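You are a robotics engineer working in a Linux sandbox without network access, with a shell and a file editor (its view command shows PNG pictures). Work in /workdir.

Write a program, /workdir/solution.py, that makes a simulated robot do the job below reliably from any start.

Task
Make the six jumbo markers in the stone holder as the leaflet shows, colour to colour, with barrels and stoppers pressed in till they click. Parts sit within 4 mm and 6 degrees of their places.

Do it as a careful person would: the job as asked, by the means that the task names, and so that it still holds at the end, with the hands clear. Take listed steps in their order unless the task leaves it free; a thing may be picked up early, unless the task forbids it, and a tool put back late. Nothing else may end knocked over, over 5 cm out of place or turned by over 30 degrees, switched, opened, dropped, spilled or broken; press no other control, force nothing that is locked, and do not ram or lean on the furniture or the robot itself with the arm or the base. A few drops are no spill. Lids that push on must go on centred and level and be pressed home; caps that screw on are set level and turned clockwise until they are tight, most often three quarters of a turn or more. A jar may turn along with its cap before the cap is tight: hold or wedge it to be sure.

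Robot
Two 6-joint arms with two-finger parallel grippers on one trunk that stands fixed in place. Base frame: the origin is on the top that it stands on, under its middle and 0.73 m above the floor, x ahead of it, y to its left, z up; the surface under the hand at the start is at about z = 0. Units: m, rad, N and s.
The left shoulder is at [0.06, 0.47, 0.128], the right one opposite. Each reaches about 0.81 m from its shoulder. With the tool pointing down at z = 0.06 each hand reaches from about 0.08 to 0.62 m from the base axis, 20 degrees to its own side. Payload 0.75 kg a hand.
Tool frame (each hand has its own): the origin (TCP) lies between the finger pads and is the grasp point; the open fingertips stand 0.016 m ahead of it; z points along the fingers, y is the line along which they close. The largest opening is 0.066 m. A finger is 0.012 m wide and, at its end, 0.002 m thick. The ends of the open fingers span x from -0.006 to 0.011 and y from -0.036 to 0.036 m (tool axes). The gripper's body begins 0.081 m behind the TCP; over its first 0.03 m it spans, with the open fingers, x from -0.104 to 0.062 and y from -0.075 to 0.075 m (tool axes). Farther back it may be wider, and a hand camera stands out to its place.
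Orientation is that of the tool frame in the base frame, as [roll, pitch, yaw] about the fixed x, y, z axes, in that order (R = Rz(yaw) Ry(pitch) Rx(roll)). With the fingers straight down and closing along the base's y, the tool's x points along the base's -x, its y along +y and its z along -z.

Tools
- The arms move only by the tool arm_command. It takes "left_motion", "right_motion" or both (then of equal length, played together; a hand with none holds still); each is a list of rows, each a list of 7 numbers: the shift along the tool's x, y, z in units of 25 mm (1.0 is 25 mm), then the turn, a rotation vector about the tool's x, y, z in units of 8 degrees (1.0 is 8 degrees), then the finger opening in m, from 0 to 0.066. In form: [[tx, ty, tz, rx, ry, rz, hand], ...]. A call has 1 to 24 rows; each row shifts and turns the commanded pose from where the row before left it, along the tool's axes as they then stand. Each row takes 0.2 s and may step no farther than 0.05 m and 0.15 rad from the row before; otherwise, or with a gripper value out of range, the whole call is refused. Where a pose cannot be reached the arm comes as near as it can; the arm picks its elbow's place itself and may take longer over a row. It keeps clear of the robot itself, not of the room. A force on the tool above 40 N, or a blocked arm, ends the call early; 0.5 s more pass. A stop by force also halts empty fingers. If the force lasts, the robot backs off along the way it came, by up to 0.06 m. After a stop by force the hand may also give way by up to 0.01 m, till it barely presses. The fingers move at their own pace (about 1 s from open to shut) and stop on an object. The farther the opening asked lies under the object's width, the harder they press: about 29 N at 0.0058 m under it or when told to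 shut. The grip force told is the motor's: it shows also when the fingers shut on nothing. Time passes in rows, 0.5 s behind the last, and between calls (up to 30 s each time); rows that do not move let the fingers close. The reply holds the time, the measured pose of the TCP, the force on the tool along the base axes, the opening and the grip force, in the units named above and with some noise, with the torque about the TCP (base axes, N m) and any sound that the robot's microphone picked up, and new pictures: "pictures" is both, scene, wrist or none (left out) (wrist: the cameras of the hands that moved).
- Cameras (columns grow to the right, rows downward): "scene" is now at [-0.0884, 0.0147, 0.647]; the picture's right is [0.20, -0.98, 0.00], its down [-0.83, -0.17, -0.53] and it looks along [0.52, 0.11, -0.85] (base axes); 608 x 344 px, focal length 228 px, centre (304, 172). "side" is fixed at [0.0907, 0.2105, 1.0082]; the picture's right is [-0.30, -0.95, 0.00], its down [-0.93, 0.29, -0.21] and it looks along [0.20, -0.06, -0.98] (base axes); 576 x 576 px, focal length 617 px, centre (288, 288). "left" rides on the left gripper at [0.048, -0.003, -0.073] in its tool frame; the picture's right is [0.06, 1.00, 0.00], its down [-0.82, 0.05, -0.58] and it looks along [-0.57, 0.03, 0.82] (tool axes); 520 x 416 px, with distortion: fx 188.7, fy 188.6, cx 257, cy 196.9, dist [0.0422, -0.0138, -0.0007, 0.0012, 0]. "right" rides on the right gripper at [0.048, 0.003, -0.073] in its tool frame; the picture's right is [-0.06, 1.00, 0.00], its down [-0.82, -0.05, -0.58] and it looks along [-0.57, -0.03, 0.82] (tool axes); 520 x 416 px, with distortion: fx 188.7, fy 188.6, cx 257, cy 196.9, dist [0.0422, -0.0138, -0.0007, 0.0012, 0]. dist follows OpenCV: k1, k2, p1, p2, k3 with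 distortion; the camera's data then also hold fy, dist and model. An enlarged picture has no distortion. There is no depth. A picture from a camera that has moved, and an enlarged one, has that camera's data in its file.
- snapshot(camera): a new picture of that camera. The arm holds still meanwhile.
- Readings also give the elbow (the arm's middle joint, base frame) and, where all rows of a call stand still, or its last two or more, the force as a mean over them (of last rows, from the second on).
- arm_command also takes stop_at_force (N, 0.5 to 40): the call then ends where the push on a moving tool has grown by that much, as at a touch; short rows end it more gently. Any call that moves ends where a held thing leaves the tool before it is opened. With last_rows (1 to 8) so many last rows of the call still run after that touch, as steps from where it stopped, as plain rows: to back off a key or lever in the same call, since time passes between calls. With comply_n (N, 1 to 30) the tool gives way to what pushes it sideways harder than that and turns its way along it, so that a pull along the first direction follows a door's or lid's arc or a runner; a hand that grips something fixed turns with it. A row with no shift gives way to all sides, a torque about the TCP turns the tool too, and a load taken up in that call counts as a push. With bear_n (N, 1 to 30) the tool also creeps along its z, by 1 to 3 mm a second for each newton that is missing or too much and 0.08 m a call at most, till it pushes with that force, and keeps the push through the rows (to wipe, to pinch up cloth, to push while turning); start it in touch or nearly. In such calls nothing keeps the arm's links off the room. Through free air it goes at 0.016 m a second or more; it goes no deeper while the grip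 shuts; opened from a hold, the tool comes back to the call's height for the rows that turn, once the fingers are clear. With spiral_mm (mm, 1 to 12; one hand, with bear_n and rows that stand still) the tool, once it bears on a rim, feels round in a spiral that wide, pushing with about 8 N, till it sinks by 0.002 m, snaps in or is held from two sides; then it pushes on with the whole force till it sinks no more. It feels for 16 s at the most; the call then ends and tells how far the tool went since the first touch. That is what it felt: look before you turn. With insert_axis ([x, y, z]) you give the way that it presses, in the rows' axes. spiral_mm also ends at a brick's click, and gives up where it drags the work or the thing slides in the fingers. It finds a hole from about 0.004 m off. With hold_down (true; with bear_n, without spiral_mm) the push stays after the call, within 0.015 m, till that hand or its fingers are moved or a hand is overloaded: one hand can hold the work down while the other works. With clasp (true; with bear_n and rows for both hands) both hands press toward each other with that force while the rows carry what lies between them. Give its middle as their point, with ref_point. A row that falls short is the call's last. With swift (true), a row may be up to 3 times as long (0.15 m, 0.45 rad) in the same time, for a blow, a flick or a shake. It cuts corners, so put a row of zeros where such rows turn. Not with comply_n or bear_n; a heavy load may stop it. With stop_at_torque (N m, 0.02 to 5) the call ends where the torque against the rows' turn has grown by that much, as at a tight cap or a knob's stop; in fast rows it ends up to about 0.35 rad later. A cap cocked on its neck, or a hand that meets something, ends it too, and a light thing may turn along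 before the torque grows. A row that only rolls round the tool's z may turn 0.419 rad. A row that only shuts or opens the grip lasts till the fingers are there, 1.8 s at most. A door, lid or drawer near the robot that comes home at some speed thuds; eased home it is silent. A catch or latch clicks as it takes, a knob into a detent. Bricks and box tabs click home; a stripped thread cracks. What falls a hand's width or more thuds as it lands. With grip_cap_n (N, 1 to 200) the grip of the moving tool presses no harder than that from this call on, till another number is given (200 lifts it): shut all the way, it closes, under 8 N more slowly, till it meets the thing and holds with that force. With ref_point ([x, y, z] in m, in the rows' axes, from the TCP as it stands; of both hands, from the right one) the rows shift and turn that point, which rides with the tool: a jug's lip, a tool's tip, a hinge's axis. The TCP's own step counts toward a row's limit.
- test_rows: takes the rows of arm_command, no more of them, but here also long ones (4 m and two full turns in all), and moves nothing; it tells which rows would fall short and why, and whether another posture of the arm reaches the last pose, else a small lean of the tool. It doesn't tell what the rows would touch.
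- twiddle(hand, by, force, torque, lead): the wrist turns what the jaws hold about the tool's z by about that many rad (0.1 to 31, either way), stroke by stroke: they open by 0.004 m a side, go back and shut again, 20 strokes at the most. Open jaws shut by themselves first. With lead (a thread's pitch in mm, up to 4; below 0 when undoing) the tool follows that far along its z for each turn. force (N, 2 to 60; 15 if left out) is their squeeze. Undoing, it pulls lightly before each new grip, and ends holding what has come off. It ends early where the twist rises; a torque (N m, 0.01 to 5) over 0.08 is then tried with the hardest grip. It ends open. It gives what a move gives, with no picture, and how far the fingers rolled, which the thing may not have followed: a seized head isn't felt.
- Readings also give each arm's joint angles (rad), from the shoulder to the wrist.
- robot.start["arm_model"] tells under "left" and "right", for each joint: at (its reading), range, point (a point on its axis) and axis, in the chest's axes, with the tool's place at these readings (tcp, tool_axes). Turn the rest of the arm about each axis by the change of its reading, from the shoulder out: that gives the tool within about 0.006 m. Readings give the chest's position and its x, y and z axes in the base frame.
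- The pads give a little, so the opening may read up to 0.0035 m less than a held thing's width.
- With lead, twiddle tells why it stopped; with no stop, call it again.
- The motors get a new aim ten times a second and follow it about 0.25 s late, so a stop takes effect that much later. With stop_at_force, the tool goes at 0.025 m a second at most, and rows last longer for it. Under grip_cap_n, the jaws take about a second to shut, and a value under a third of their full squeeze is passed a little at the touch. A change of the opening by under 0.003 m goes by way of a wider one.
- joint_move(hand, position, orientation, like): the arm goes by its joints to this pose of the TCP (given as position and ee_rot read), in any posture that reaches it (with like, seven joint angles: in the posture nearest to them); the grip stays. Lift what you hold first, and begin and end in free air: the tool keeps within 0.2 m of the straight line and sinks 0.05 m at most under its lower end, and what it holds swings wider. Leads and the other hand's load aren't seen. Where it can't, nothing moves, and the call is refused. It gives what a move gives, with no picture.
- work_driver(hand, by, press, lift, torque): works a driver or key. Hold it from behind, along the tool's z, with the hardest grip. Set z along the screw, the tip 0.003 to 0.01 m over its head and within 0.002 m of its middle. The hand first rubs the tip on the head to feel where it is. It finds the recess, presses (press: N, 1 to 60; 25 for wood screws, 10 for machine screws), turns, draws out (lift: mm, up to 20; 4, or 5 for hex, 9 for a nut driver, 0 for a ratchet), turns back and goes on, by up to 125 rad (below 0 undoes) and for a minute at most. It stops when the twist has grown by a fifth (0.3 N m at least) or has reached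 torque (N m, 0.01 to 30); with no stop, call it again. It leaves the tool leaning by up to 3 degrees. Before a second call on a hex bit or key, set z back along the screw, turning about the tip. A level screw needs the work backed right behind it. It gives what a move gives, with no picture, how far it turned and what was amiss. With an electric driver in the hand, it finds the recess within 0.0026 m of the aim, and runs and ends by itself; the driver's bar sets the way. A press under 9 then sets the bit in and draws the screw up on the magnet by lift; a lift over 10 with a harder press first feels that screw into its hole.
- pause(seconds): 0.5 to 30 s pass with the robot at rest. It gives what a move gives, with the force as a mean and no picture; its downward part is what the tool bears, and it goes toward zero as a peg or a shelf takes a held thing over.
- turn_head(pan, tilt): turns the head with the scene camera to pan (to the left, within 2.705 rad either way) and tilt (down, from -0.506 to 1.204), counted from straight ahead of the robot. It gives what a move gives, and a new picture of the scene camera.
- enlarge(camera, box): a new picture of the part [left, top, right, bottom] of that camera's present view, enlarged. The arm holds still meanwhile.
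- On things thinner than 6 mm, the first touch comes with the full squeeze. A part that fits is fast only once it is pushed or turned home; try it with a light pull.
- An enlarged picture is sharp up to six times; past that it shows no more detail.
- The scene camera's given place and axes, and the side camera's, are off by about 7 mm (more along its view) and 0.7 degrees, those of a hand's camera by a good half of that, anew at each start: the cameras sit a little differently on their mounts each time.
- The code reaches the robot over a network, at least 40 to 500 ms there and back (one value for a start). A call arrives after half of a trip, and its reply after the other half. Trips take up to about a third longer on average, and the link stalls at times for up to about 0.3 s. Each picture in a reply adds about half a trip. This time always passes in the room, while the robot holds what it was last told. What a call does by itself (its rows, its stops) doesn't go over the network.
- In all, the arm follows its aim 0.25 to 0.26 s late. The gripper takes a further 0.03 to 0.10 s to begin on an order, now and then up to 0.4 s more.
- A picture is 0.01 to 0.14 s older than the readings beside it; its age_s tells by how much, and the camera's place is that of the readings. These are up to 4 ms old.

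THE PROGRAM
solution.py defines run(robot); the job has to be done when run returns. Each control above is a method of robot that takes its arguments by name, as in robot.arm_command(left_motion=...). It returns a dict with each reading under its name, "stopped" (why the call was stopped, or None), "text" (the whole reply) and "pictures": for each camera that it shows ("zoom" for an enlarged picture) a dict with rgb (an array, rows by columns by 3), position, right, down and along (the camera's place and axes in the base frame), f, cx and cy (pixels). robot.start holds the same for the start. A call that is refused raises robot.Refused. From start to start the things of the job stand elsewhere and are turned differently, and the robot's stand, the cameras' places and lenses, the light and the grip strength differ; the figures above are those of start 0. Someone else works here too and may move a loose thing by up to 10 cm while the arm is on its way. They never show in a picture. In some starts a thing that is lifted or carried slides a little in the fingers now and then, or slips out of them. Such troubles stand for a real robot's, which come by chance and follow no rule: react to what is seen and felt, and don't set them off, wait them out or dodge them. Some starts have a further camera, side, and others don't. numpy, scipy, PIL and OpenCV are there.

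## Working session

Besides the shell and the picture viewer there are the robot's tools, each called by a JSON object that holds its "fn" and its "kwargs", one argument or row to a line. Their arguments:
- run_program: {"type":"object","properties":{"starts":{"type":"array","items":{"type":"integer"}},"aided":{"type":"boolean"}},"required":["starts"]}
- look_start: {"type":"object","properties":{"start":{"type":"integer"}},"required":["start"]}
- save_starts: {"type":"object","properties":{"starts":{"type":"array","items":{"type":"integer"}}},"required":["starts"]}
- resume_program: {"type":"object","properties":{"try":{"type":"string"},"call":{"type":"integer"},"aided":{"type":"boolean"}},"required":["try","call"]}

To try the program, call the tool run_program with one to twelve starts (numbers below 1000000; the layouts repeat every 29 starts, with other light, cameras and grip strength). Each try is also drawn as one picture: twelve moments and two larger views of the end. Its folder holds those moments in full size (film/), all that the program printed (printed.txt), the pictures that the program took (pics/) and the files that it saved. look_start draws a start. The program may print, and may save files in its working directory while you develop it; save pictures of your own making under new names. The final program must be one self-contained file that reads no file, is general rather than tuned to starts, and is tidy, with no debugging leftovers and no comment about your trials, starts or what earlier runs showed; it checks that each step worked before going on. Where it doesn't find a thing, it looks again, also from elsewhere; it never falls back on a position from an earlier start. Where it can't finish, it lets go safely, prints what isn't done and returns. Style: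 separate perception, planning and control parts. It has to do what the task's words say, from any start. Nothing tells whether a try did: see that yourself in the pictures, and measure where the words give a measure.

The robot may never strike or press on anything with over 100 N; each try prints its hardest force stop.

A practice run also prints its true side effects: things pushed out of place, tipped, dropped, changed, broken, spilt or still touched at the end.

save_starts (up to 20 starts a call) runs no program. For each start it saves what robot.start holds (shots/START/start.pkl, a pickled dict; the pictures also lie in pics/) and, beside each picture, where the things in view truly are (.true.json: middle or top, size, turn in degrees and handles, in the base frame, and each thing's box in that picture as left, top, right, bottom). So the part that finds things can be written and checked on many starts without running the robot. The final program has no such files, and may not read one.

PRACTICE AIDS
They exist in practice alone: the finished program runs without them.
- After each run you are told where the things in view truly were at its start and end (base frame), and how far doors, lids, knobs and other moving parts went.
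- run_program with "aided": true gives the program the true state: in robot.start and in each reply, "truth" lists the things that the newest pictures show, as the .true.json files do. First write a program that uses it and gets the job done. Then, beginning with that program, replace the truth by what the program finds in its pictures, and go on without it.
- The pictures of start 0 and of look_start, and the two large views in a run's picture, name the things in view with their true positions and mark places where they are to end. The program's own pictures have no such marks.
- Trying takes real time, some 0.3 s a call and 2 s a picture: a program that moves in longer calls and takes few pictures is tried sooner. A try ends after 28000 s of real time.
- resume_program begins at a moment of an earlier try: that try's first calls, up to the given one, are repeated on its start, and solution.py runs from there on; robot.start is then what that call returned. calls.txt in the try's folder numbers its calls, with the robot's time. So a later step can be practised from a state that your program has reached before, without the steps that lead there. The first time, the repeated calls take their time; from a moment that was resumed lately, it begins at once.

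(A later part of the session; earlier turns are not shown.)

```bash
cd /workdir; cat src/f_arm.py src/g_hand.py
```

```text
# ======================================================================================
# Control: one arm
# ======================================================================================

FULLY_OPEN = 0.066
TOUCH = 6.0  # N: a growth of the force that the joints' friction does not explain


def line(a, b, stride):
    """Poses from a (left out) to b, no farther apart than one row may step."""
    rotation = rotvec_of(b.R @ a.R.T)
    count = int(max(1, np.ceil(norm(b.p - a.p) / stride), np.ceil(norm(rotation) / 0.14)))
    return [Pose(a.p + share * (b.p - a.p), turn(share * rotation) @ a.R) for share in np.arange(1, count + 1) / count]


class Arm:
    """Moves one arm and keeps its readings."""

    def __init__(self, robot, side):
        self.robot, self.side = robot, side
        chest = Pose(robot.start["chest position"], np.transpose(robot.start["chest axes"]))
        self.linkage = Linkage(chest(np.array(robot.start["arm_model"][side]["point"][1])))
        self.clicks = 0       # those that were heard, less those that were heard to come undone
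        self.read(robot.start)
        self.aim = self.tool  # where the rows have left the commanded pose
        self.asked_opening = FULLY_OPEN
        self.drag = 3.0       # the upward force that friction shows on the way down

    def read(self, reply):
        self.tool = Pose(reply[f"{self.side}_position"],
                         Rotation.from_euler("xyz", reply[f"{self.side}_ee_rot"]).as_matrix())
        self.force = np.array(reply[f"{self.side}_ft_force"])
        self.opening = reply[f"{self.side}_grip_width"]
        self.clicks += reply["text"].count("snap") - reply["text"].count("pop")

    @property
    def grip(self):
        return self.linkage.grip(self.tool)

    @property
    def push(self):
        """How hard the hand presses down on something."""
        return self.force[2] - self.drag

    def command(self, *aims, stride=0.045):
        """Lead the commanded pose through these tool poses."""
        rows = []
        for aim in aims:
            for pose in line(self.aim, aim, stride):
                step = self.aim.inverse() @ pose
                rows.append(np.r_[step.p / 0.025, rotvec_of(step.R) / np.radians(8), self.asked_opening].tolist())
                self.aim = pose
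        for first in range(0, len(rows), 24):
            reply = self.robot.arm_command(**{f"{self.side}_motion": rows[first:first + 24]})
            self.read(reply)
            trace(self, rows, reply)  # DEV
            if reply["stopped"] or "out of reach" in reply["text"]:
                self.aim = self.tool
                raise Trouble(f"the {self.side} arm stopped: {reply['stopped'] or 'out of reach'}")

    def shift(self, by, stride=0.045):
        self.command(self.aim.shifted(by), stride=stride)

    def set_opening(self, opening):
        if opening != self.asked_opening:
            self.asked_opening = float(min(opening, FULLY_OPEN))
            self.command(self.aim)

    def nudge(self, by, twist, about):
        """Shift the commanded pose, and turn it about this point of the grip's frame."""
        self.command(self.aim.turned(turn(twist), self.tool(about)).shifted(by))

    def lead(self):
        """The commanded pose, with its height counted from the measured one."""
        return self.aim.shifted(-self.tool.p * UP)

    def relax(self, lead):
        """Gently stop pressing, so that the hand does not jump when the fingers open: go back to the lead before the touch."""
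        self.command(lead.shifted(self.tool.p * UP), stride=0.004)

    def follow(self, legs):
        """Go along a route, coming to rest after each leg so that no corner is cut."""
        for leg in legs:
            tools = self.linkage.tool(leg)
            self.command(*(tools[i] for i in range(1, len(tools.p))))

    def lower(self, goal, point, tolerance, short=0.0):
        """Bring the grip down to its goal pose, steering so that this point of its frame comes out right.

        The joints' friction keeps the path straight only while they turn one way, so a miss is
        mended by rising and coming down again. A touch may end the way so far short of the goal.
        """
        for attempt in range(4):
            forces, lead = [], self.lead()
            for _ in range(16):
                miss = goal(point) - self.grip(point)
                sideways, height = miss * LEVEL, -miss[2]
                if height < 0.0012:
                    break
                twist = rotvec_of(goal.R @ self.grip.R.T)
                gain = 0.5 if norm(sideways) < 0.001 else 0.9
                lead = self.lead() if self.push < 1.0 else lead
                self.nudge(gain * sideways - np.clip(0.55 * height, 0.002, 0.02) * UP,
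                           twist * (height > 0.012 and norm(twist) > 0.012), point)
                if self.push > TOUCH:
                    if not short or (self.grip(point) - goal(point))[2] > short:
                        raise Trouble(f"the {self.side} hand met something on its way down")
                    return self.relax(lead)
                forces.append(self.force[2])
            if len(forces) > 2:
                self.drag = max(np.median(forces[-3:]), 2.0)
            note("  lowered", attempt, miss * 1000)  # DEV
            if norm(sideways) < tolerance * (1 + 0.25 * attempt) or attempt == 3:
                return
            self.shift(0.024 * UP + 0.5 * sideways)

    def touch_down(self, farthest, step, force):
        """Go down in steps till the hand presses with this force, then stop pressing."""
        lead = self.lead()
        for _ in range(round(farthest / step)):
            if self.push > force:
                break
            lead = self.lead() if self.push < 1.0 else lead
            self.shift(-step * UP)
        self.relax(lead)

    def draw_up(self, height):
        """Rise on a straight line. As the joints' friction changes sides, the hand would swing toward the shoulder."""
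        start = self.tool.p
        self.shift(0.003 * unit((start - self.linkage.shoulder) * LEVEL) + 0.014 * UP)
        for _ in range(8):
            if self.tool.p[2] > start[2] + height:
                break
            self.shift(0.7 * (start - self.tool.p) * LEVEL + 0.012 * UP)


# ======================================================================================
# Control: taking and setting parts by sight and feel
# ======================================================================================

NEAR = 0.008          # the gap at the last look
DRAW = 0.033          # the straight rise that frees a part from its hole
HARDEST_PRESS = 22.0  # N
# How far a hand may be from where it is thought to be: at first, after a move across the table, and after a look.
UNSURE, FORETOLD, SEEN = 0.04, 0.016, 0.006


class Replan(Exception):
    """A close look or a touch shows that the plan for this move has to be made anew."""


class Hand:
    """An arm with its camera and the part that it holds."""

    def __init__(self, arm, eye, planner):
        self.arm, self.eye, self.planner, self.world = arm, eye, planner, planner.world
        self.side = arm.side
        self.held = self.in_hand = None
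        self.tries = 0         # at setting the held part down
        self.parked = self.calibrated = False
        self.oriented = False  # whether the last block that it looked for was in its place
        self.doubt = UNSURE

    # ---------------------------------------------------------------- moving about

    def hull(self):
        hull = gripper_hull(max(self.arm.opening, self.arm.asked_opening))
        return np.vstack([hull, part_hull(self.held.shape, self.in_hand)]) if self.held else hull

    def go(self, grip):
        self.parked = False
        if norm(grip.p - self.arm.grip.p) > 0.12:
            self.doubt = max(self.doubt, FORETOLD)
        self.arm.follow(self.planner.route(self.side, self.arm.grip, grip, self.hull()))

    def go_near(self, grip):
        self.arm.linkage.expect(grip)
        self.doubt = FORETOLD if self.oriented else UNSURE
        self.go(self.planner.vantage(self.side, grip, self.hull()))

    def park(self, ahead=0.335):
        """Wait at the arm's own side, out of the way of the other arm and of the head's view."""
        if not self.parked:
            if not self.holding() and self.arm.asked_opening == 0.0:
                self.arm.set_opening(self.arm.opening + 0.012)
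            self.go_near(Pose((ahead, self.arm.linkage.shoulder[1], 0.25), attitude([np.sin(0.5), 0.0, -np.cos(0.5)])))
            self.parked = True

    def holding(self):
        """Whether the fingers still have the held part between them."""
        if self.held and self.arm.opening < 2 * self.held.shape.radius - 0.006:
            self.held.fall(self.arm.grip.p)
            self.held = None
        return self.held is not None

    def check_hold(self):
        part = self.held
        if not self.holding():
            raise Trouble(f"the {part.name} has left the {self.side} hand")

    # ---------------------------------------------------------------- looking

    def calibrate(self):
        """Find the camera's place by the fingertips, against another background if they do not show well."""
        for ahead in (0.335, 0.27, 0.4):
            if self.calibrated or self.held:
                return
            self.parked &= ahead == 0.335
            self.park(ahead)
            self.arm.set_opening(FULLY_OPEN)
            self.calibrated = self.eye.calibrate(self.arm.grip, self.arm.opening)

    def look(self, block, settled=False, but=None, insist=True):
        """Take a picture, measure the held part in it, and set the arm's readings right by a block if that shows."""
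        look = self.eye.look(self.world, self.arm.grip, self.arm.opening)
        dump_look(self, look, block, self.doubt, settled)  # DEV
        if self.held:
            self.check_hold()
            in_hand = look.measure_held(self.held, self.in_hand, settled)
            if in_hand is None:
                raise Replan
            self.in_hand = in_hand
        if block and look.locate(block, self.doubt, but):
            self.arm.linkage.correct(self.arm.tool, look.grip, look.located)
            self.oriented, self.doubt = True, SEEN
            note("  offset", self.side, self.arm.linkage.offset * 1000, np.degrees(rotvec_of(self.arm.linkage.grip_in_tool.R)))  # DEV
        elif block and look.should_show(block):
            self.oriented = False
            if insist:
                raise Trouble(f"the {block.name} is not where it was")
        return look

    def look_from(self, spot, distance):
        """A look down at a spot with open fingers."""
        self.arm.asked_opening = FULLY_OPEN
        self.go_near(self.planner.pointing_at(self.side, spot, distance, 0.2))
        return self.look(self.world.block_beside(spot), insist=False)

    def refind(self, part, first=False):
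        """Bring a part's pose up to date with a look; a loose one is sought farther if need be."""
        look = self.look(part.block or self.world.block_beside(part.pose.p))
        if part.block:
            pose = look.measure(part, self.doubt)
        else:
            pose = (not first and look.measure(part, self.doubt, least_share=0.8)) or look.search(part, part.pose.p)
        if not pose:
            part.doubt_place()
            raise Trouble(f"the {part.name} is not where it was")
        if part.shape is STOPPER and not part.block:
            pose = look.rested(part.shape, pose)
        error = (part.pose(part.shape.tip / 2) - pose(part.shape.tip / 2)) * LEVEL
        if not look.located and norm(error) < self.doubt:  # the part is then the best landmark for what stands beside it
            self.arm.linkage.offset += error
            self.doubt, pose = SEEN, pose.shifted(error)
        part.put(pose, part.block, part.hole)

    # ---------------------------------------------------------------- taking

    def take(self, part, grip):
        """Take a part by this grip pose and draw it out of its hole."""
        arm, shape, planned = self.arm, part.shape, part.pose
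        lift = clearing_lift(shape, planned, grip.inverse() @ planned)

        def goal(gap=-lift):
            pose = part.pose
            if angle_between(pose.axis, planned.axis) > 0.25 or norm(pose.p - planned.p) > 0.025:
                raise Replan
            swing = np.eye(3) if part.upright else turn_onto(planned.axis, pose.axis)
            return grip.turned(swing, planned.p).shifted(pose.p - planned.p + (lift + gap) * UP)

        if not (self.oriented or part.block):
            self.look_from(self.world.block_beside(planned.p, np.inf).pose.p, 0.2)
        arm.asked_opening = working_opening(shape)
        self.go_near(goal(HOVER))
        self.refind(part, first=True)
        self.go(goal(HOVER - 0.006))
        self.refind(part)
        if not part.block:
            (grip, room), planned = self.planner.eased(self.side, part, goal()), part.pose
            if room < least_room(part) - 0.001:
                raise Replan
        arm.lower(goal(NEAR - 0.006), PINCH, 0.003)
        self.refind(part)
        arm.lower(goal(), PINCH, 0.0025, short=0.004)
        arm.set_opening(0.0)
        if abs(arm.opening - 2 * shape.radius + 0.0015) > 0.003:
            arm.set_opening(working_opening(shape))
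            raise Trouble(f"the fingers did not close on the {part.name}")
        found = arm.grip.inverse() @ part.pose
        self.held, self.in_hand, self.tries = part, Pose(found.p * (1, 0, 1), attitude(unit(found.axis * (1, 0, 1)))), 0
        note("  took", part.name, found.p * 1000, np.degrees(slant_of(found)), found.axis)  # DEV
        by_block = self.world.block_beside(part.pose.p, 0.03)
        part.put(None)
        if by_block:
            arm.draw_up(DRAW)

    # ---------------------------------------------------------------- setting

    def put(self, grip, seat):
        """Set the held part into a seat, with the hand turned about as in this grip pose."""
        arm, part = self.arm, self.held

        def goal(gap):
            pose = self.world.final_seat(part).pose if seat.host else seat.pose
            swing = turn_onto(grip.R @ self.in_hand.axis, pose.axis)
            if norm(rotvec_of(swing)) > 0.2:
                raise Replan
            R = swing @ grip.R
            return Pose(pose.p - R @ self.in_hand.p + (seat.depth + gap) * (pose.axis if seat.depth else UP), R)

        def sight(settled=False):
            look = self.look(seat.block, settled)
            if look.located and seat.host and seat.host.shape is BARREL:
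                seat.host.put(look.measure(seat.host, 0.003) or seat.host.pose, seat.block, seat.hole)

        self.go_near(goal(HOVER).shifted(-0.05 * grip.axis * LEVEL))  # from farther back, more of the block shows
        self.look(seat.block)
        self.go(goal(HOVER))
        sight()
        if not seat.depth:
            arm.lower(goal(0.012), PINCH, 0.004)
            arm.touch_down(0.03, 0.002, 2.5)
            return self.settle_in(seat)
        if self.doubt > SEEN:
            raise Replan
        arm.lower(goal(NEAR), self.in_hand(part.shape.tip), 0.002)
        sight(settled=True)
        arm.lower(goal(0.0015), self.in_hand(part.shape.tip), 0.0008 if part.shape is STOPPER else 0.0015)
        start = goal(0.0) @ self.in_hand
        if self.click_in(start, seat) if part.shape.clicks and seat.host else self.insert(start, seat):
            self.settle_in(seat)
        else:
            arm.draw_up(DRAW)

    def insert(self, start, seat, to_click=False):
        """Lead the held part down from the mouth of its hole, where it has the start pose; whether it arrives.

        The soft joints give way under the push, which each step makes up for.
        """
        arm, shape, clicks = self.arm, self.held.shape, self.arm.clicks
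        pinch, lead, facing = -pinch_of(self.in_hand) * UP, arm.lead(), arm.grip.R
        for _ in range(40):
            self.check_hold()
            pose = arm.grip @ self.in_hand
            depth = (start.p - pose.p) @ start.axis
            note("  depth", round(depth * 1000, 1), "push", round(arm.push, 1), "tip", (pose(shape.tip) - start(shape.tip)) * 1000, "top", (pose.p - start.p) * 1000)  # DEV
            allowed = HARDEST_PRESS if to_click and depth > 0.5 * seat.depth else TOUCH
            if arm.clicks > clicks or arm.push > allowed or depth > seat.depth + (0.008 if to_click else -0.003):
                break
            steered = shape.tip + (pinch - shape.tip) * np.clip(depth / 0.015, 0.0, 1.0)
            sideways = (start(steered - depth * UP) - pose(steered)) * LEVEL
            step, pressing = 0.003 if shape is STOPPER or depth < 0.002 else 0.005, arm.push > 2.5
            lead = lead if pressing else arm.lead()
            arm.nudge((0.9 if pressing else 0.5) * sideways - step * start.axis,
                      0.8 * pressing * rotvec_of(facing @ arm.grip.R.T), PINCH)
        arrived = arm.clicks > clicks or depth > seat.depth - 0.004
        arm.relax(lead)
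        return arrived

    def click_in(self, start, seat):
        """Like insert, but press on for a click, and again if there is none or it comes undone as the hand relaxes."""
        clicks = self.arm.clicks
        for _ in range(3):
            if not self.insert(start, seat, to_click=True):
                return False
            if self.arm.clicks > clicks:
                break
        return True

    def release(self, lift):
        """Open the fingers and rise."""
        shape, self.held = self.held.shape, None
        self.arm.set_opening(working_opening(shape))
        self.arm.shift(lift * UP)

    def settle_in(self, seat):
        """Let go of the held part in its seat, rise and see that it is there."""
        part, shape, host = self.held, self.held.shape, seat.host
        self.check_hold()
        if host and shape is CORE:
            part.fitted = True
        elif host:
            part.put(host.pose.shifted((FITTED_TOP[shape] - FITTED_TOP[host.shape]) * host.pose.axis), seat.block, seat.hole)
        elif seat.block:
            part.stand_in(seat.block, seat.hole, RACKED_TOP[shape])
        else:
            part.put(seat.pose)
        self.release(clearing_lift(shape, seat.pose, self.in_hand) + 0.03)
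        if not host:
            return
        look = self.look(seat.block, but=part)
        topmost = host if shape is CORE else part
        pose = look.measure(topmost, SEEN)
        if not pose or (shape is CORE and not look.shows_bore(host)):
            part.lose(seat.pose.p)
            raise Trouble(f"the {part.name} does not show in its place")
        topmost.put(pose, seat.block, seat.hole)
        note("  SEATED", part.name, topmost.local.p * 1000, topmost.local.axis)  # DEV

    def lay_down(self):
        """Set the held part on the table by feel alone."""
        part = self.held
        spot = min(self.planner.free_spots(part), key=lambda spot: norm(spot - self.arm.linkage.shoulder),
                   default=self.arm.grip.p * LEVEL)
        self.go_near(self.planner.pointing_at(self.side, spot + (part.shape.length + 0.02) * UP, 0.0, 0.6))
        self.arm.touch_down(self.arm.grip.p[2] + 0.01, 0.005, 3.0)
        part.fall(spot)
        self.release(0.06)
```

```bash
cd /workdir; cat src/h_job.py src/d2_eye.py; cat dev/dbg.py
```

```text
# ======================================================================================
# Control: the whole job
# ======================================================================================

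STEPS_PER_PART = 24
SEARCHES_PER_PART = 2


class Job:
    """Makes the markers part by part, and looks at the whole table anew after anything untoward."""

    def __init__(self, robot):
        self.robot, self.world = robot, World()
        arms = [Arm(robot, side) for side in ("left", "right")]
        self.planner = Planner(self.world, {arm.side: arm.linkage for arm in arms})
        self.hands = {arm.side: Hand(arm, Eye(robot, arm.side), self.planner) for arm in arms}
        self.surveyed = False             # whether the last survey can still be trusted
        self.clicks = [0] * len(COLOURS)  # for each marker: those that were heard and have not come undone

    def use(self, side):
        for hand in self.hands.values():
            if hand.side != side:
                hand.park()
        return self.hands[side]

    # ---------------------------------------------------------------- finding out

    def survey(self):
        for hand in sorted(self.hands.values(), key=lambda hand: hand.parked):
            hand.park()
            hand.calibrate()
        held = [hand.held for hand in self.hands.values() if hand.holding()]
        missed = [self.world.holder, *self.world.racks.values()]
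        for view in overviews(self.robot):
            dump_survey(self, view)  # DEV
            missed = Survey(self.world, view, view.stated).update(missed, held)
            if not missed:
                break
        if self.world.holder in missed:
            raise Trouble("the holder is not in sight")
        self.surveyed = True

    def look_at(self, spot, distance):
        return self.use(self.planner.nearer_side(spot)).look_from(spot, distance)

    def seek(self, part):
        """Look with the hands' cameras for a part that the head does not see: in its marker, its rack and all over."""
        host, rack_seats = self.world.host(part), self.world.rack_seats(part)
        note("SEEK", part.name, part.last_seen)  # DEV
        look = self.look_at(host.pose.p, part.shape.length / 2 + 0.03)
        if not look.shows_bore(host):
            part.put(*look.search_seats(part, [self.world.final_seat(part)]))
        elif part.shape is CORE:
            part.fitted = look.shows_core(host)
        if rack_seats and not (part.fitted or part.local):
            look = self.look_at(np.mean([seat.pose.p for seat in rack_seats], axis=0), 0.1)
            part.put(*look.search_seats(part, rack_seats))
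        for tried, spot in enumerate(self.planner.search_spots(part)):
            if part.fitted or part.local:
                break
            part.put(self.look_at(spot, 0.18).search(part, None if tried else spot))
        if not (part.fitted or part.local):
            part.vain_searches += 1
            raise Trouble(f"the {part.name} is nowhere in sight")

    def count_clicks(self, part):
        """Count what was heard toward a part's marker. A barrel or stopper in its seat is only fitted with its click."""
        for hand in self.hands.values():
            self.clicks[part.colour] += hand.arm.clicks
            hand.arm.clicks = 0
        if part.shape.clicks and part.block is self.world.holder:
            part.fitted = self.clicks[part.colour] >= part.shape.clicks
            note("CLICKS", part.name, self.clicks, part.fitted)  # DEV

    # ---------------------------------------------------------------- moving parts

    def move(self, part):
        """Take a part and bring it into its marker, or to where the next move can."""
        move = self.planner.plan(part)
        if not move:
            print(f"there is no way to take the {part.name} where it seems to be; looking again")
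            note("NOWAY", part.name, part.pose.p, part.pose.axis)  # DEV
            self.surveyed = not part.block  # a loose part is then sought from close by
            part.doubt_place()
            return
        note("TAKE", part.name, move.side, round(move.cost, 1), part.pose.p, part.pose.axis)  # DEV
        hand = self.use(move.side)
        try:
            hand.take(part, move.grip)
        except Trouble:
            part.failed_takes += (move,)
            raise
        self.carry(hand, move.seat)

    def carry(self, hand, seat):
        """Bring the held part into a seat, or if that keeps failing, set it down somewhere."""
        part = hand.held
        while hand.held and hand.tries < 7:
            hand.tries += 1
            move = self.planner.plan_held(hand.side, part, hand.in_hand, [seat]) if seat and hand.tries <= 4 else None
            if not move:
                for seats in self.planner.interim_seats(part):
                    move = move or self.planner.plan_held(hand.side, part, hand.in_hand, seats)
            if not move:
                break
            note("PUT", part.name, hand.side, round(move.cost, 1), "final" if move.seat.host else move.seat.pose.p)  # DEV
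            try:
                with suppress(Replan):
                    hand.put(move.grip, move.seat)
            finally:
                if hand.held:
                    note("REPLAN put")  # DEV
                    part.failed_puts += (move,)
        if hand.held:
            hand.lay_down()
            self.surveyed = False

    def clear_hands(self):
        """Set down what is still held, and take both hands away from the work."""
        for hand in sorted(self.hands.values(), key=lambda hand: hand.parked):
            for attempt in range(3):
                with suppress(Exception):
                    if hand.holding() and attempt == 0:
                        self.carry(hand, None)
                    if hand.holding():
                        hand.lay_down()
                    hand.park()

    # ---------------------------------------------------------------- the steps in their order

    def advance(self, part):
        """Do the next thing that brings a part nearer to its place."""
        if not self.surveyed:
            self.survey()
        hand = next((hand for hand in self.hands.values() if hand.holding()), None)
        if hand:
            self.carry(hand, self.world.final_seat(part) if hand.held is part else None)
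        elif part.local:
            self.move(part)
        else:
            self.seek(part)

    def fit(self, part):
        part.vain_searches = 0
        for _ in range(STEPS_PER_PART):
            try:
                with suppress(Replan):
                    self.advance(part)
            except Exception as mishap:  # whatever it was, the way on is to look again
                note("TROUBLE", mishap, "" if isinstance(mishap, Trouble) else traceback.format_exc())  # DEV
                print(f"{mishap}; looking again")
                dev_limit()  # DEV
                self.surveyed = False
            self.count_clicks(part)
            if part.fitted or part.vain_searches == SEARCHES_PER_PART:
                return

    def work(self):
        for shape in (BARREL, CORE, STOPPER):
            self.surveyed = False
            for colour in 2 * list(range(len(COLOURS))):  # a part that has failed gets a second turn
                part = self.world.parts[shape, colour]
                if self.world.is_due(part):
                    self.fit(part)

    def report(self):
        missing = [part.name for part in self.world.parts.values() if not part.fitted]
        print("Not fitted: " + ", ".join(missing) if missing else "All six markers are made.")


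def run(robot):
    robot = watched(robot)  # DEV
    job = Job(robot)
    try:
        job.work()
    finally:
        job.clear_hands()
        saveall()  # DEV
        job.report()
# ======================================================================================
# Perception: a hand's camera
# ======================================================================================

class Eye:
    """Takes a hand's pictures and knows where its camera sits in the grip's frame."""

    def __init__(self, robot, side):
        self.robot, self.side, self.mount = robot, side, None

    def enlarged(self, zoom, top=0.0):
        raw = self.robot.start["pictures"][self.side]
        height, width = np.array(raw["rgb"].shape[:2]) / zoom
        box = [raw["cx"] - width / 2, top * height, raw["cx"] + width / 2, (top + 1) * height]
        return View(self.robot.enlarge(camera=self.side, box=[float(x) for x in box])["pictures"]["zoom"])

    def calibrate(self, grip, opening):
        """Find the camera's place from the open fingertips; return whether they showed clearly."""
        view = self.enlarged(2.2, 0.4)
        fit = fit_mount(view, grip.inverse() @ view.stated, opening)
        self.mount = fit.camera
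        shown_fit("mount", view, fit, self.mount.p * 1000)  # DEV
        return fit.share() > 0.75

    def look(self, world, grip, opening, zoom=1.8):
        view = self.enlarged(zoom)
        mask_fingers(view, self.mount, opening)
        return CloseLook(world, view, self.mount, grip)


class CloseLook:
    """What one picture from a hand's camera tells about the hand, the part in it and the things before it."""

    def __init__(self, world, view, mount, grip):
        self.world, self.view, self.mount = world, view, mount
        self.camera = grip @ mount
        self.held = []      # the shape in the fingers, with its pose in the grip's frame
        self.located = 0.0  # how surely a block has told where the camera is, from 0 to 1

    @property
    def grip(self):
        return self.camera @ self.mount.inverse()

    def hiding(self, camera):
        return [(shape, camera @ self.mount.inverse() @ in_hand) for shape, in_hand in self.held]

    def block_outline(self, block, camera, but=None):
        things = [thing for thing in self.world.with_parts(block) if thing is not but]
        return world_outline(self.view, camera, self.world, things, self.hiding(camera))

    def locate(self, block, span, but=None):
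        """Find the camera's true pose from a block that is within span of where it should show."""
        def outline_from(camera):
            return self.block_outline(block, camera, but)

        def plausible(fit):
            jump = self.grip.inverse() @ fit.camera @ self.mount.inverse()
            return norm(jump.p) < span + 0.003 and norm(rotvec_of(jump.R)) < 0.05 + 5 * span

        shifts = lattice((span, span / 12), (span, span / 12), (span / 2, span / 6))
        shift, _ = best_shift(self.view, self.camera, outline_from(self.camera), shifts)
        fits = [fit_camera(self.view, start, outline_from, (span / 2, span), (12, 8, 5, 3, 2, 2),
                           prior=self.camera, play=block.leaning)
                for start in [self.camera] + [self.camera.shifted(-shift)] * bool(norm(shift) > 0.002)]
        fit = max(fits, key=lambda fit: fit.worth() - 1000 * (not plausible(fit)))
        shown_fit("locate " + block.name, self.view, fit, (fit.camera.p - self.camera.p) * 1000, np.degrees(rotvec_of(fit.camera.R @ self.camera.R.T)), int(plausible(fit)))  # DEV
        if plausible(fit) and fit.share() > 0.45 and fit.count() > 20 + 750 * span:
            self.camera, self.located = fit.camera, min(fit.count() / 200, 1.0)
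        return self.located > 0

    def should_show(self, block):
        return len(self.block_outline(block, self.camera)) > 120

    def fit_near(self, part, pose, span, slack, foot=None):
        """Fit a part whose top is within span of this pose's. With a foot, it stands in a hole and leans about that point."""
        def shown(outline):
            return visible(self.view, self.camera, self.world, outline, part, self.hiding(self.camera))

        outline = part_outline(self.view, self.camera, part, pose)
        outline = outline[shown(outline) & (outline.points[:, 2] > pose.p[2] - 0.03)]
        shift, _ = best_shift(self.view, self.camera, outline, lattice((span, 0.001), (span, 0.001), (0.002, 0.002)), 0.0015)
        if foot is None:
            pivot, moved = pose(part.shape.tip / 2), pose.shifted(shift)
        else:
            pivot, moved = foot, pose.turned(turn_onto(pose.p - foot, pose.p + shift - foot), foot)
        fits = [fit_part(self.view, self.camera, part, start, slack, pivot, shown) for start in (pose, moved)]
        return max(fits, key=lambda entry: entry[1].count())

    def fit_standing(self, part, pose, span):
        if part.hole is None:
            return self.fit_near(part, pose, span, (0.003, 0.003, 0.002, 0.01, 0.01, 0.1))
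        foot = part.block.hole(part.hole, part.block.rim - FOOT)
        return self.fit_near(part, pose, span, (0.0006, 0.0006, 0.0002, 0.02, 0.02, 0.001), foot)

    def measure(self, part, span, least_share=0.45):
        """The true pose of a part that is within span of where it is thought to be, or None if it does not show there."""
        found, fit = self.fit_standing(part, part.pose, span)
        shown_fit("measure " + part.name, self.view, fit, (found.p - part.pose.p) * 1000, found.axis)  # DEV
        return found if fit.share() > least_share and fit.count() > 20 else None

    def rested(self, shape, pose):
        """A small loose part's pose, moved along the line of sight toward the height at which it would rest.

        With sheen on its edges, its size in the picture tells only roughly how far off it is.
        """
        middle, rest = pose(shape.tip / 2), self.world.resting_height(shape, pose)
        height = rest + np.interp(middle[2] - rest, (-0.005, 0.008, 0.02, 1.0), (-0.0022, 0.0036, 0.02, 1.0))
        return pose.shifted(at_height(self.camera.p, middle, height) - middle)

    def shows_bore(self, host):
        """Whether nothing stands out of a cap or barrel."""
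        _, fit = self.fit_standing(host, host.pose, 0.004)
        rim = fit.matched[fit.outline.kinds == DARK]
        note("  bore", host.name, rim.sum(), len(rim))  # DEV
        return rim.sum() > 0.6 * len(rim) + 2

    def measure_held(self, part, in_hand, settled):
        """A held part's pose in the grip's frame, or None if it does not show.

        It may have slid or swung between the pads, and a stopper may have stood on its head. The last pose only
        gives way to a clearly better one, the more so once it is settled: right over its hole, the part is hard
        to tell from what it goes into.
        """
        view, mount = self.view, self.mount

        def shown(outline):
            lost = against_own_paint(self.camera.p, outline.moved(self.grip), self.world.located(), 0.001)
            return view.shows(mount, outline.points) & ~(lost & settled)

        def fitted(pose, slack=(0.003, 0.001, 0.003, 0.01, 0.03 if part.shape is STOPPER else 0.06, 0.01)):
            return fit_part(view, mount, part, pose, slack, PINCH, shown)

        def worth(pose, fit):
            between_pads = norm(np.cross(pose.p - PINCH, pose.axis)) < part.shape.radius + 0.002
            return fit.worth() - 25 * norm(np.cross(pose.axis, in_hand.axis)) - 1000 * (not between_pads)

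        def swung(angle):
            pose = in_hand.turned(turn([0.0, angle, 0.0]), PINCH)
            outline = part_outline(view, mount, part, pose)
            along = np.column_stack([np.cross([0.0, 1.0, 0.0], pose.axis), [0.0, 1.0, 0.0], pose.axis])
            shifts = lattice((0.006, 0.001), (0.0, 1.0), (0.016, 0.001)) @ along.T
            shift, score = best_shift(view, mount, outline[shown(outline)], shifts, 0.001)
            return score, pose.shifted(shift)

        pose, fit = fitted(in_hand, (1e-5, 1e-4)) if settled else fitted(in_hand)
        shown_fit("held kept " + part.name, view, fit, pose.p * 1000, np.degrees(slant_of(pose)), pose(part.shape.tip) * 1000)  # DEV
        if fit.share() < (0.55 if settled else 0.85):
            bands = list(np.radians(np.arange(-50, 55, 3)).reshape(7, -1))
            bands += [np.radians(np.arange(165, 196, 5))] * (part.shape is STOPPER and not settled)
            tries = [fitted(max(map(swung, band), key=lambda entry: entry[0])[1]) for band in bands]
            moved, moved_fit = fitted(max(tries, key=lambda entry: worth(*entry))[0])
            shown_fit("held moved " + part.name, view, moved_fit, moved.p * 1000, np.degrees(slant_of(moved)), moved(part.shape.tip) * 1000)  # DEV
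            if worth(moved, moved_fit) > worth(pose, fit) + 6:
                pose, fit = moved, moved_fit
        if fit.merit() < 0.35:
            return None
        self.held = [(part.shape, pose)]
        silhouette = cv2.convexHull(view.pixels(mount, fit.outline.points).astype(np.int32))
        cv2.fillConvexPoly(view.paints[part.colour], silhouette, 0.0)  # so that it is not taken for its cap or barrel
        return pose

    def shows_core(self, barrel):
        """Whether a barrel holds its core: the core's top is lighter than the wall above it, an empty bore darker."""
        pose = self.measure(barrel, 0.004) or barrel.pose
        eye, mouth = pose.inverse()(self.camera.p), lattice((0.0056, 0.0004), (0.0056, 0.0004), (0.0, 1.0))
        mouth = mouth[norm(mouth, axis=1) < 0.0056]
        off_axis = norm((mouth + (mouth - eye) * (FITTED_TOP[BARREL] - FITTED_TOP[CORE]) / eye[2]) * LEVEL, axis=1)
        light = self.view.lookup(self.view.value, self.view.pixels(self.camera, pose(mouth)))
        top, wall = light[off_axis < 0.0055], light[(off_axis > 0.0072) & (off_axis < 0.0105)]
        note("  core?", len(top), len(wall), np.median(top) / np.median(wall))  # DEV
        return min(len(top), len(wall)) > 10 and bool(np.median(top) > 0.9 * np.median(wall))

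    def search_seats(self, part, seats):
        """The pose of a part that stands in one of these seats, perhaps high and leaning, with its block and hole."""
        def fitted(seat, depth):
            mouth = seat.pose(part.shape.tip + seat.depth * UP)
            pose = seat.pose.shifted((seat.depth - depth) * seat.pose.axis)
            slack = (0.0006, 0.0006, 0.002, 0.1, 0.1, 0.001)
            return (*self.fit_near(part, pose, 0.15 * part.shape.length, slack, mouth), seat)

        pose, fit, seat = max((fitted(seat, depth) for seat in seats for depth in np.arange(seat.depth, 0.0, -0.003)),
                              key=lambda entry: entry[1].merit())
        shown_fit("in seat " + part.name, self.view, fit, (pose.p - seat.pose.p) * 1000, pose.axis, seat.hole)  # DEV
        return (pose, seat.block, seat.hole) if fit.merit() > 0.6 else (None, None, None)

    def search(self, part, near=None):
        return Survey(self.world, self.view, self.camera).find_loose(part, near)


import pickle, traceback
from PIL import Image
np.set_printoptions(precision=2, suppress=True, linewidth=200)
LOG=[]; PICS={}; VERB=[1]
TRUTH=[None]; LINES=[]; DUMPS=[]; CALLS=[0]
class watched:
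    def __init__(s,robot): s._r=robot
    def __getattr__(s,n):
        a=getattr(s._r,n)
        if n in('start','Refused') or not callable(a): return a
        def f(**kw):
            CALLS[0]+=1; r=a(**kw); TRUTH[0]=r.get('truth'); return r
        return f
def trace(arm,rows,r):
    extra=[l for l in r['text'].split('\n') if not l.startswith(('time','left_','right_','chest','head','left joints','right joints'))]
    LINES.append(f"      [{arm.side[0]} #{CALLS[0]} t={r['time']:.1f} n={len(rows)} p={arm.tool.p*1000} e={(arm.tool.p-arm.aim.p)*1000} a={np.degrees(norm(rotvec_of(arm.tool.R@arm.aim.R.T))):.1f} f={arm.force} w={arm.opening*1000:.1f}] {r['stopped'] or ''} {' '.join(extra)}")
def note(*a): LINES.append(' '.join(str(x) for x in a))
def P_(p): return None if p is None else (p.p,p.R)
def dump_world(w):
    return dict(blocks={b.name:P_(b.pose) for b in (w.holder,*w.racks.values())},leaflet=w.leaflet,bare=w.bare_spots,
      parts={p.name:(p.block.name if p.block else None,p.hole,P_(p.local),p.fitted,p.not_at) for p in w.parts.values()})
def load_world(d):
    w=World(); B={b.name:b for b in (w.holder,*w.racks.values())}; Q=lambda x:None if x is None else Pose(*x)
    for n,b in B.items(): b.pose=Q(d['blocks'][n])
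    w.leaflet,w.bare_spots=d['leaflet'],d['bare']; w.named=dict(B)
    for p in w.parts.values():
        w.named[p.name]=p
        if p.shape is CAP: continue
        b,p.hole,l,p.fitted,p.not_at=d['parts'][p.name]; p.block=B.get(b); p.local=Q(l)
    return w
def dump_look(h,look,block,span,settled):
    LINES.append(f'  LOOK #{CALLS[0]} {h.side} span {span}')
    DUMPS.append(dict(kind='look',truth=TRUTH[0],call=CALLS[0],world=dump_world(h.world),grip=P_(look.grip),mount=P_(look.mount),opening=h.arm.opening,held=h.held.name if h.held else None,in_hand=P_(h.in_hand),block=block.name if block else None,span=span,settled=settled,fits=[],side=h.side,offset=h.arm.linkage.offset,git=P_(h.arm.linkage.grip_in_tool),shoulder=h.arm.linkage.shoulder))
def dump_survey(job,view):
    LINES.append(f'SURVEY #{CALLS[0]}')
    DUMPS.append(dict(kind='survey',call=CALLS[0],world=dump_world(job.world),held=[h.held.name for h in job.hands.values() if h.held],fits=[]))
def shown_fit(name,view,fit,*a):
    note('   ',name,fit.count(),round(fit.share(),2),*[np.round(x,2) for x in a])
    if DUMPS: DUMPS[-1]['fits'].append((CALLS[0],name,view.pixels(fit.camera,fit.outline.points).astype(np.float32),fit.matched))
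def keep(name,pic,**kw):
    PICS[name]=dict(pic,**kw); Image.fromarray(pic['rgb']).save(name+'.png')
def saveall(): open('trace.txt','w').write('\n'.join(LINES)+'\n'); pickle.dump(DUMPS,open('dumps.pkl','wb'))
def draw(view,fits,k=2):
    im=cv2.resize(np.clip(view.rgb*255,0,255).astype(np.uint8),None,fx=k,fy=k,interpolation=cv2.INTER_CUBIC)
    for f in fits:
        for u,m in zip(view.pixels(f.camera,f.outline.points),f.matched):
            if np.abs(u).max()<1e4: cv2.circle(im,tuple(((u+0.5)*k).astype(int)),1,(255,255,255) if m else (255,0,255),-1)
    return im
def toolR(head,tilt):
    c,s=np.cos(head),np.sin(head); z=np.array([c*np.sin(tilt),s*np.sin(tilt),-np.cos(tilt)]); y=np.array([-s,c,0]); return np.column_stack([np.cross(y,z),y,z])
def truth_world(truth):
    w=World(); T={t['name']:t for t in truth}; h=T['stone marker holder']
    w.holder.pose=on_table(*h['centre'][:2],np.radians(h['yaw']))
    for c in range(6): w.parts[CAP,c].stand_in(w.holder,c,FITTED_TOP[CAP])
    for shape,nm,slots in ((BARREL,'marker barrel',{4:3,0:4,2:5,1:0,5:1,3:2}),(CORE,'ink core',{2:6,4:7,0:8,5:9,3:10,1:11})):
        rack=w.racks[shape]; est=[]
        for c,i in slots.items():
            t=T.get(f'{COLOURS[c]} {nm}')
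            if t: yaw=np.radians(t['yaw']); est.append(np.array(t['centre'][:2])-turn(UP*yaw)[:2,:2]@rack.holes[i])
            w.parts[shape,c].stand_in(rack,i,RACKED_TOP[shape])
        rack.pose=on_table(*np.mean(est,0),yaw)
    for c in range(6):
        t=T.get(f'{COLOURS[c]} end stopper')
        if t: w.parts[STOPPER,c].local=Pose([*t['centre'][:2],0.021])
    return w
def saved_truth(s):
    import json,glob; T={}
    for f in glob.glob(f'/workdir/shots/{s}/pics/*.true.json'):
        j=json.load(open(f)); j=j['things'] if isinstance(j,dict) else j
        for t in j: T[t['name']]=t
    return list(T.values())
TROUBLES=[0]; MAXT=[16]
class DevLimit(BaseException): pass
def dev_limit():
    TROUBLES[0]+=1
    if TROUBLES[0]>=MAXT[0]: raise DevLimit
_run=run
def run(robot):
    TROUBLES[0]=0; CALLS[0]=0; LINES.clear(); DUMPS.clear()
    try: _run(robot)
    except DevLimit: print('dev limit')
```

{"fn": "run_program", "kwargs": {
  "starts": [2010,2023,2017,2013],
  "aided": true
}}

```text
start 2010: the program ran to its end; ended at 1413 s after 954 calls; force stops 0; side effects: none; picture: runs/026_start2010/film.png
truly, at the start (base frame, m): stone marker holder middle [0.283, 0.05, 0.02], turned -90.0 degrees; red ink core middle [0.284, -0.25, 0.047], turned -87.0 degrees; orange ink core middle [0.332, -0.248, 0.047], turned -87.0 degrees; yellow ink core middle [0.279, -0.154, 0.047], turned -87.0 degrees; green ink core middle [0.329, -0.2, 0.047], turned -87.0 degrees; blue ink core middle [0.281, -0.202, 0.047], turned -87.0 degrees; purple ink core middle [0.326, -0.152, 0.047], turned -87.0 degrees; red marker barrel middle [0.196, 0.308, 0.071], turned -127.0 degrees; red end stopper middle [0.208, -0.022, 0.011], turned -105.0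 degrees; orange marker barrel middle [0.187, 0.375, 0.071], turned -127.0 degrees; orange end stopper middle [0.256, -0.313, 0.011], turned -33.0 degrees; yellow marker barrel middle [0.167, 0.27, 0.071], turned -127.0 degrees; yellow end stopper middle [0.347, -0.063, 0.011], turned -105.0 degrees; green marker barrel middle [0.129, 0.299, 0.071], turned -127.0 degrees; green end stopper middle [0.406, 0.03, 0.011], turned -19.0 degrees; blue marker barrel middle [0.225, 0.346, 0.071], turned -127.0 degrees
truly, at the end (base frame, m): stone marker holder middle [0.283, 0.05, 0.02], turned -90.0 degrees; red ink core middle [0.283, 0.156, 0.087], turned -106.0 degrees; orange ink core middle [0.284, 0.114, 0.087], turned -98.0 degrees; yellow ink core middle [0.283, 0.071, 0.087], turned -30.0 degrees; green ink core middle [0.284, 0.03, 0.087], turned -116.0 degrees; blue ink core middle [0.283, -0.012, 0.087], turned -65.0 degrees; purple ink core middle [0.283, -0.054, 0.087], turned -54.0 degrees; red marker barrel middle [0.283, 0.155, 0.075], turned -146.0 degrees; red end stopper middle [0.283, 0.155, 0.142], turned -116.0 degrees; orange marker barrel middle [0.283, 0.113, 0.075], turned -102.0 degrees; orange end stopper middle [0.283, 0.113, 0.142], turned -83.0 degrees; yellow marker barrel middle [0.283, 0.071, 0.075], turned -144.0 degrees; yellow end stopper middle [0.283, 0.071, 0.142], turned 175.0 degrees; green marker barrel middle [0.283, 0.029, 0.075], turned -92.0 degrees; green end stopper middle [0.283, 0.029, 0.142], turned -36.0 degrees; blue marker barrel middle [0.283, -0.013, 0.075], turned -155.0 degrees
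All six markers are made.

start 2023: the program ran to its end; ended at 943 s after 887 calls; force stops 0; side effects: none; picture: runs/026_start2023/film.png
truly, at the start (base frame, m): stone marker holder middle [0.188, 0.072, 0.02], turned 113.0 degrees; red ink core middle [0.358, -0.239, 0.047], turned -91.0 degrees; orange ink core middle [0.406, -0.239, 0.047], turned -91.0 degrees; yellow ink core middle [0.359, -0.143, 0.047], turned -91.0 degrees; green ink core middle [0.406, -0.191, 0.047], turned -91.0 degrees; blue ink core middle [0.358, -0.191, 0.047], turned -91.0 degrees; purple ink core middle [0.407, -0.143, 0.047], turned -91.0 degrees; red marker barrel middle [0.245, 0.309, 0.071], turned -113.0 degrees; red end stopper middle [0.415, 0.021, 0.011], turned -80.0 degrees; orange marker barrel middle [0.22, 0.372, 0.071], turned -113.0 degrees; orange end stopper middle [0.475, -0.27, 0.011], turned -127.0 degrees; yellow marker barrel middle [0.227, 0.264, 0.071], turned -113.0 degrees; yellow end stopper middle [0.2, -0.125, 0.011], turned -153.0 degrees; green marker barrel middle [0.183, 0.283, 0.071], turned -113.0 degrees; green end stopper middle [0.34, -0.309, 0.011], turned -65.0 degrees; blue marker barrel middle [0.264, 0.353, 0.071], turned -113.0 degrees
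truly, at the end (base frame, m): stone marker holder middle [0.188, 0.072, 0.02], turned 114.0 degrees; red ink core middle [0.23, -0.025, 0.087], turned -90.0 degrees; orange ink core middle [0.213, 0.014, 0.087], turned -56.0 degrees; yellow ink core middle [0.196, 0.054, 0.087], turned -42.0 degrees; green ink core middle [0.18, 0.092, 0.087], turned -77.0 degrees; blue ink core middle [0.162, 0.131, 0.087], turned -81.0 degrees; purple ink core middle [0.145, 0.168, 0.087], turned -80.0 degrees; red marker barrel middle [0.229, -0.024, 0.075], turned -154.0 degrees; red end stopper middle [0.229, -0.025, 0.142], turned -104.0 degrees; orange marker barrel middle [0.213, 0.014, 0.075], turned -136.0 degrees; orange end stopper middle [0.213, 0.014, 0.142], turned -86.0 degrees; yellow marker barrel middle [0.196, 0.053, 0.075], turned -150.0 degrees; yellow end stopper middle [0.196, 0.053, 0.142], turned -79.0 degrees; green marker barrel middle [0.179, 0.092, 0.075], turned -164.0 degrees; green end stopper middle [0.18, 0.092, 0.142], turned -32.0 degrees; blue marker barrel middle [0.162, 0.13, 0.075], turned -150.0 degrees
All six markers are made.

start 2017: the program ran to its end; ended at 1140 s after 872 calls; force stops 0; side effects: none; picture: runs/026_start2017/film.png
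truly, at the start (base frame, m): stone marker holder middle [0.219, 0.117, 0.02], turned -12.0 degrees; red ink core middle [0.347, -0.153, 0.047], turned -90.0 degrees; orange ink core middle [0.395, -0.153, 0.047], turned -90.0 degrees; yellow ink core middle [0.347, -0.057, 0.047], turned -90.0 degrees; green ink core middle [0.395, -0.105, 0.047], turned -90.0 degrees; blue ink core middle [0.347, -0.105, 0.047], turned -90.0 degrees; purple ink core middle [0.395, -0.057, 0.047], turned -90.0 degrees; red marker barrel middle [0.333, 0.433, 0.071], turned -64.0 degrees; red end stopper middle [0.48, -0.104, 0.011], turned -137.0 degrees; orange marker barrel middle [0.269, 0.455, 0.071], turned -64.0 degrees; orange end stopper middle [0.266, -0.206, 0.011], turned 37.0 degrees; yellow marker barrel middle [0.354, 0.39, 0.071], turned -64.0 degrees; yellow end stopper middle [0.157, 0.016, 0.011], turned 163.0 degrees; green marker barrel middle [0.312, 0.369, 0.071], turned -64.0 degrees; green end stopper middle [0.305, -0.007, 0.011], turned 149.0 degrees; blue marker barrel middle [0.312, 0.476, 0.071], turned -64.0 degrees
truly, at the end (base frame, m): stone marker holder middle [0.219, 0.117, 0.02], turned -12.0 degrees; red ink core middle [0.116, 0.139, 0.087], turned -80.0 degrees; orange ink core middle [0.158, 0.13, 0.087], turned -14.0 degrees; yellow ink core middle [0.199, 0.122, 0.087], turned -109.0 degrees; green ink core middle [0.239, 0.113, 0.087], turned -119.0 degrees; blue ink core middle [0.282, 0.104, 0.087], turned -94.0 degrees; purple ink core middle [0.324, 0.095, 0.087], turned -72.0 degrees; red marker barrel middle [0.116, 0.139, 0.075], turned -161.0 degrees; red end stopper middle [0.116, 0.14, 0.142], turned -63.0 degrees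; orange marker barrel middle [0.157, 0.13, 0.075], turned 156.0 degrees; orange end stopper middle [0.157, 0.131, 0.142], turned 19.0 degrees; yellow marker barrel middle [0.199, 0.121, 0.075], turned 139.0 degrees; yellow end stopper middle [0.199, 0.121, 0.142], turned -159.0 degrees; green marker barrel middle [0.24, 0.113, 0.075], turned -167.0 degrees; green end stopper middle [0.24, 0.114, 0.142], turned -173.0 degrees; blue marker barrel middle [0.281, 0.104, 0.075], turned 140.0 degrees
All six markers are made.

start 2013: the program ran to its end; ended at 1110 s after 1011 calls; force stops 0; side effects: none; picture: runs/026_start2013/film.png
truly, at the start (base frame, m): stone marker holder middle [0.201, 0.151, 0.02], turned 180.0 degrees; red ink core middle [0.352, -0.142, 0.047], turned -91.0 degrees; orange ink core middle [0.4, -0.143, 0.047], turned -91.0 degrees; yellow ink core middle [0.354, -0.046, 0.047], turned -91.0 degrees; green ink core middle [0.401, -0.095, 0.047], turned -91.0 degrees; blue ink core middle [0.353, -0.094, 0.047], turned -91.0 degrees; purple ink core middle [0.402, -0.047, 0.047], turned -91.0 degrees; red marker barrel middle [0.382, 0.378, 0.071], turned -91.0 degrees; red end stopper middle [0.37, 0.093, 0.011], turned -49.0 degrees; orange marker barrel middle [0.335, 0.427, 0.071], turned -91.0 degrees; orange end stopper middle [0.472, -0.09, 0.011], turned -166.0 degrees; yellow marker barrel middle [0.381, 0.33, 0.071], turned -91.0 degrees; yellow end stopper middle [0.178, -0.155, 0.011], turned 162.0 degrees; green marker barrel middle [0.333, 0.331, 0.071], turned -91.0 degrees; green end stopper middle [0.201, -0.082, 0.011], turned 54.0 degrees; blue marker barrel middle [0.383, 0.426, 0.071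], turned -91.0 degrees
truly, at the end (base frame, m): stone marker holder middle [0.201, 0.151, 0.02], turned 180.0 degrees; red ink core middle [0.307, 0.15, 0.087], turned -35.0 degrees; orange ink core middle [0.265, 0.15, 0.087], turned -112.0 degrees; yellow ink core middle [0.222, 0.151, 0.087], turned -82.0 degrees; green ink core middle [0.18, 0.152, 0.087], turned -99.0 degrees; blue ink core middle [0.138, 0.15, 0.087], turned -99.0 degrees; purple ink core middle [0.096, 0.152, 0.087], turned -113.0 degrees; red marker barrel middle [0.306, 0.15, 0.075], turned -142.0 degrees; red end stopper middle [0.306, 0.15, 0.142], turned 36.0 degrees; orange marker barrel middle [0.264, 0.151, 0.075], turned -118.0 degrees; orange end stopper middle [0.264, 0.151, 0.142], turned 178.0 degrees; yellow marker barrel middle [0.221, 0.15, 0.075], turned -106.0 degrees; yellow end stopper middle [0.221, 0.149, 0.142], turned 162.0 degrees; green marker barrel middle [0.18, 0.151, 0.075], turned -161.0 degrees; green end stopper middle [0.18, 0.151, 0.142], turned 21.0 degrees; blue marker barrel middle [0.138, 0.151, 0.075], turned -128.0 degrees
All six markers are made.
```

```bash
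cd /workdir; mkdir -p old/src_026 && cp src/*.py old/src_026/; export OMP_NUM_THREADS=1 OPENBLAS_NUM_THREADS=1; python3 dev/summ.py 026; cat dev/tips.py; cat dev/ev.sh dev/tr.sh
```

```text
# tip of a held part: as taken against as seen at the settled look, along and across the line of sight; and how the insertion went
exec(open('/workdir/dev/rp.py').read())
import re,glob
rows=[]
for run in sorted(os.listdir('/workdir/runs')):
    if run[:3] not in sys.argv[1:]: continue
    L=open(f'/workdir/runs/{run}/trace.txt').read().split('\n'); D={d['call']:d for d in dumps(run)}; took=None; cur=None
    for l in L:
        if l.startswith('  took'): took='next'; cur=None
        if l.startswith('  LOOK'):
            d=D[int(l.split()[1][1:])]
            if d['held'] and took=='next': took=Pose(*d['in_hand'])
            if d['held'] and d['settled']:
                shape={'barrel':BARREL,'core':CORE,'stopper':STOPPER}[d['held'].split()[-1]]
                h=Pose(*d['in_hand']); cam=d['mount'][0]; s=unit(h(shape.tip)-cam); diff=h(shape.tip)-took(shape.tip)
                cur=dict(run=run,call=d['call'],name=d['held'],side=d['side'],along=diff@s*1000,across=diff@np.cross([0,1,0],s)*1000,dslant=np.degrees(slant_of(h)-slant_of(took)),slant=np.degrees(slant_of(h)),dpinch=(pinch_of(h)-pinch_of(took))*1000,pinch=pinch_of(h)*1000,bad=False,depths=[],mount=cam*1000); rows.append(cur)
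        if cur:
            if l.startswith('  depth'): cur['depths'].append((float(l.split()[1]),float(l.split()[3])))
            if l.startswith(('TROUBLE','REPLAN')): cur['bad']=True; cur=None
            elif l.startswith('  SEATED'): cur=None
pickle.dump(rows,open('/tmp/tips.pkl','wb'))
for k in('barrel','core','stopper'):
    R=[r for r in rows if r['name'].endswith(k)]
    print(k,len(R),sum(r['bad'] for r in R))
    for f in('along','across','dslant','dpinch'): print('  ',f,np.percentile([r[f] for r in R],[0,2,10,50,90,98,100]).round(1))
    for r in R:
        if r['bad']: print('     bad',r['run'],r['call'],r['name'],r['side'],*[f"{f} {r[f]:.1f}" for f in('along','across','dslant','slant','dpinch','pinch')],r['depths'][-1:])
R=[r for r in rows if r['name'].endswith('core')]
for c in COLOURS: print(c,np.mean([r['along'] for r in R if r['name'].startswith(c)]).round(1),np.std([r['along'] for r in R if r['name'].startswith(c)]).round(1),end='; ')
#!/bin/bash
# ev.sh run first count : events with call numbers
awk '/^ +\[[lr] #/{split($2,a,"#"); c=a[2]} /^  LOOK|^SURVEY/{c=substr($2,2)} /^(TAKE|PUT|DROPPED|TROUBLE|REPLAN|SEEK|NOWAY|  took|  SEATED)/{print c, $0}' /workdir/runs/$1/trace.txt | sed 's/np.float64//g; s/\([0-9]\.[0-9][0-9]\)[0-9]*/\1/g; s/  */ /g' | cut -c1-105 | awk -v f=$2 '$1>=f' | head -${3:-40}
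#!/bin/bash
# tr.sh run pattern before after
grep -v '   loose' /workdir/runs/$1/trace.txt | grep -B${3:-10} -A${4:-0} -m${5:-9} "$2" | sed 's/np.float64//g' | cut -c1-175Traceback (most recent call last):
  File "/workdir/dev/summ.py", line 4, in <module>
    L=open(f'/workdir/runs/{run}/trace.txt').read().split('\n'); rows={}; odd=[]; cur=None; call=0
      ~~~~^^^^^^^^^^^^^^^^^^^^^^^^^^^^^^^^^^
FileNotFoundError: [Errno 2] No such file or directory: '/workdir/runs/026/trace.txt'
```

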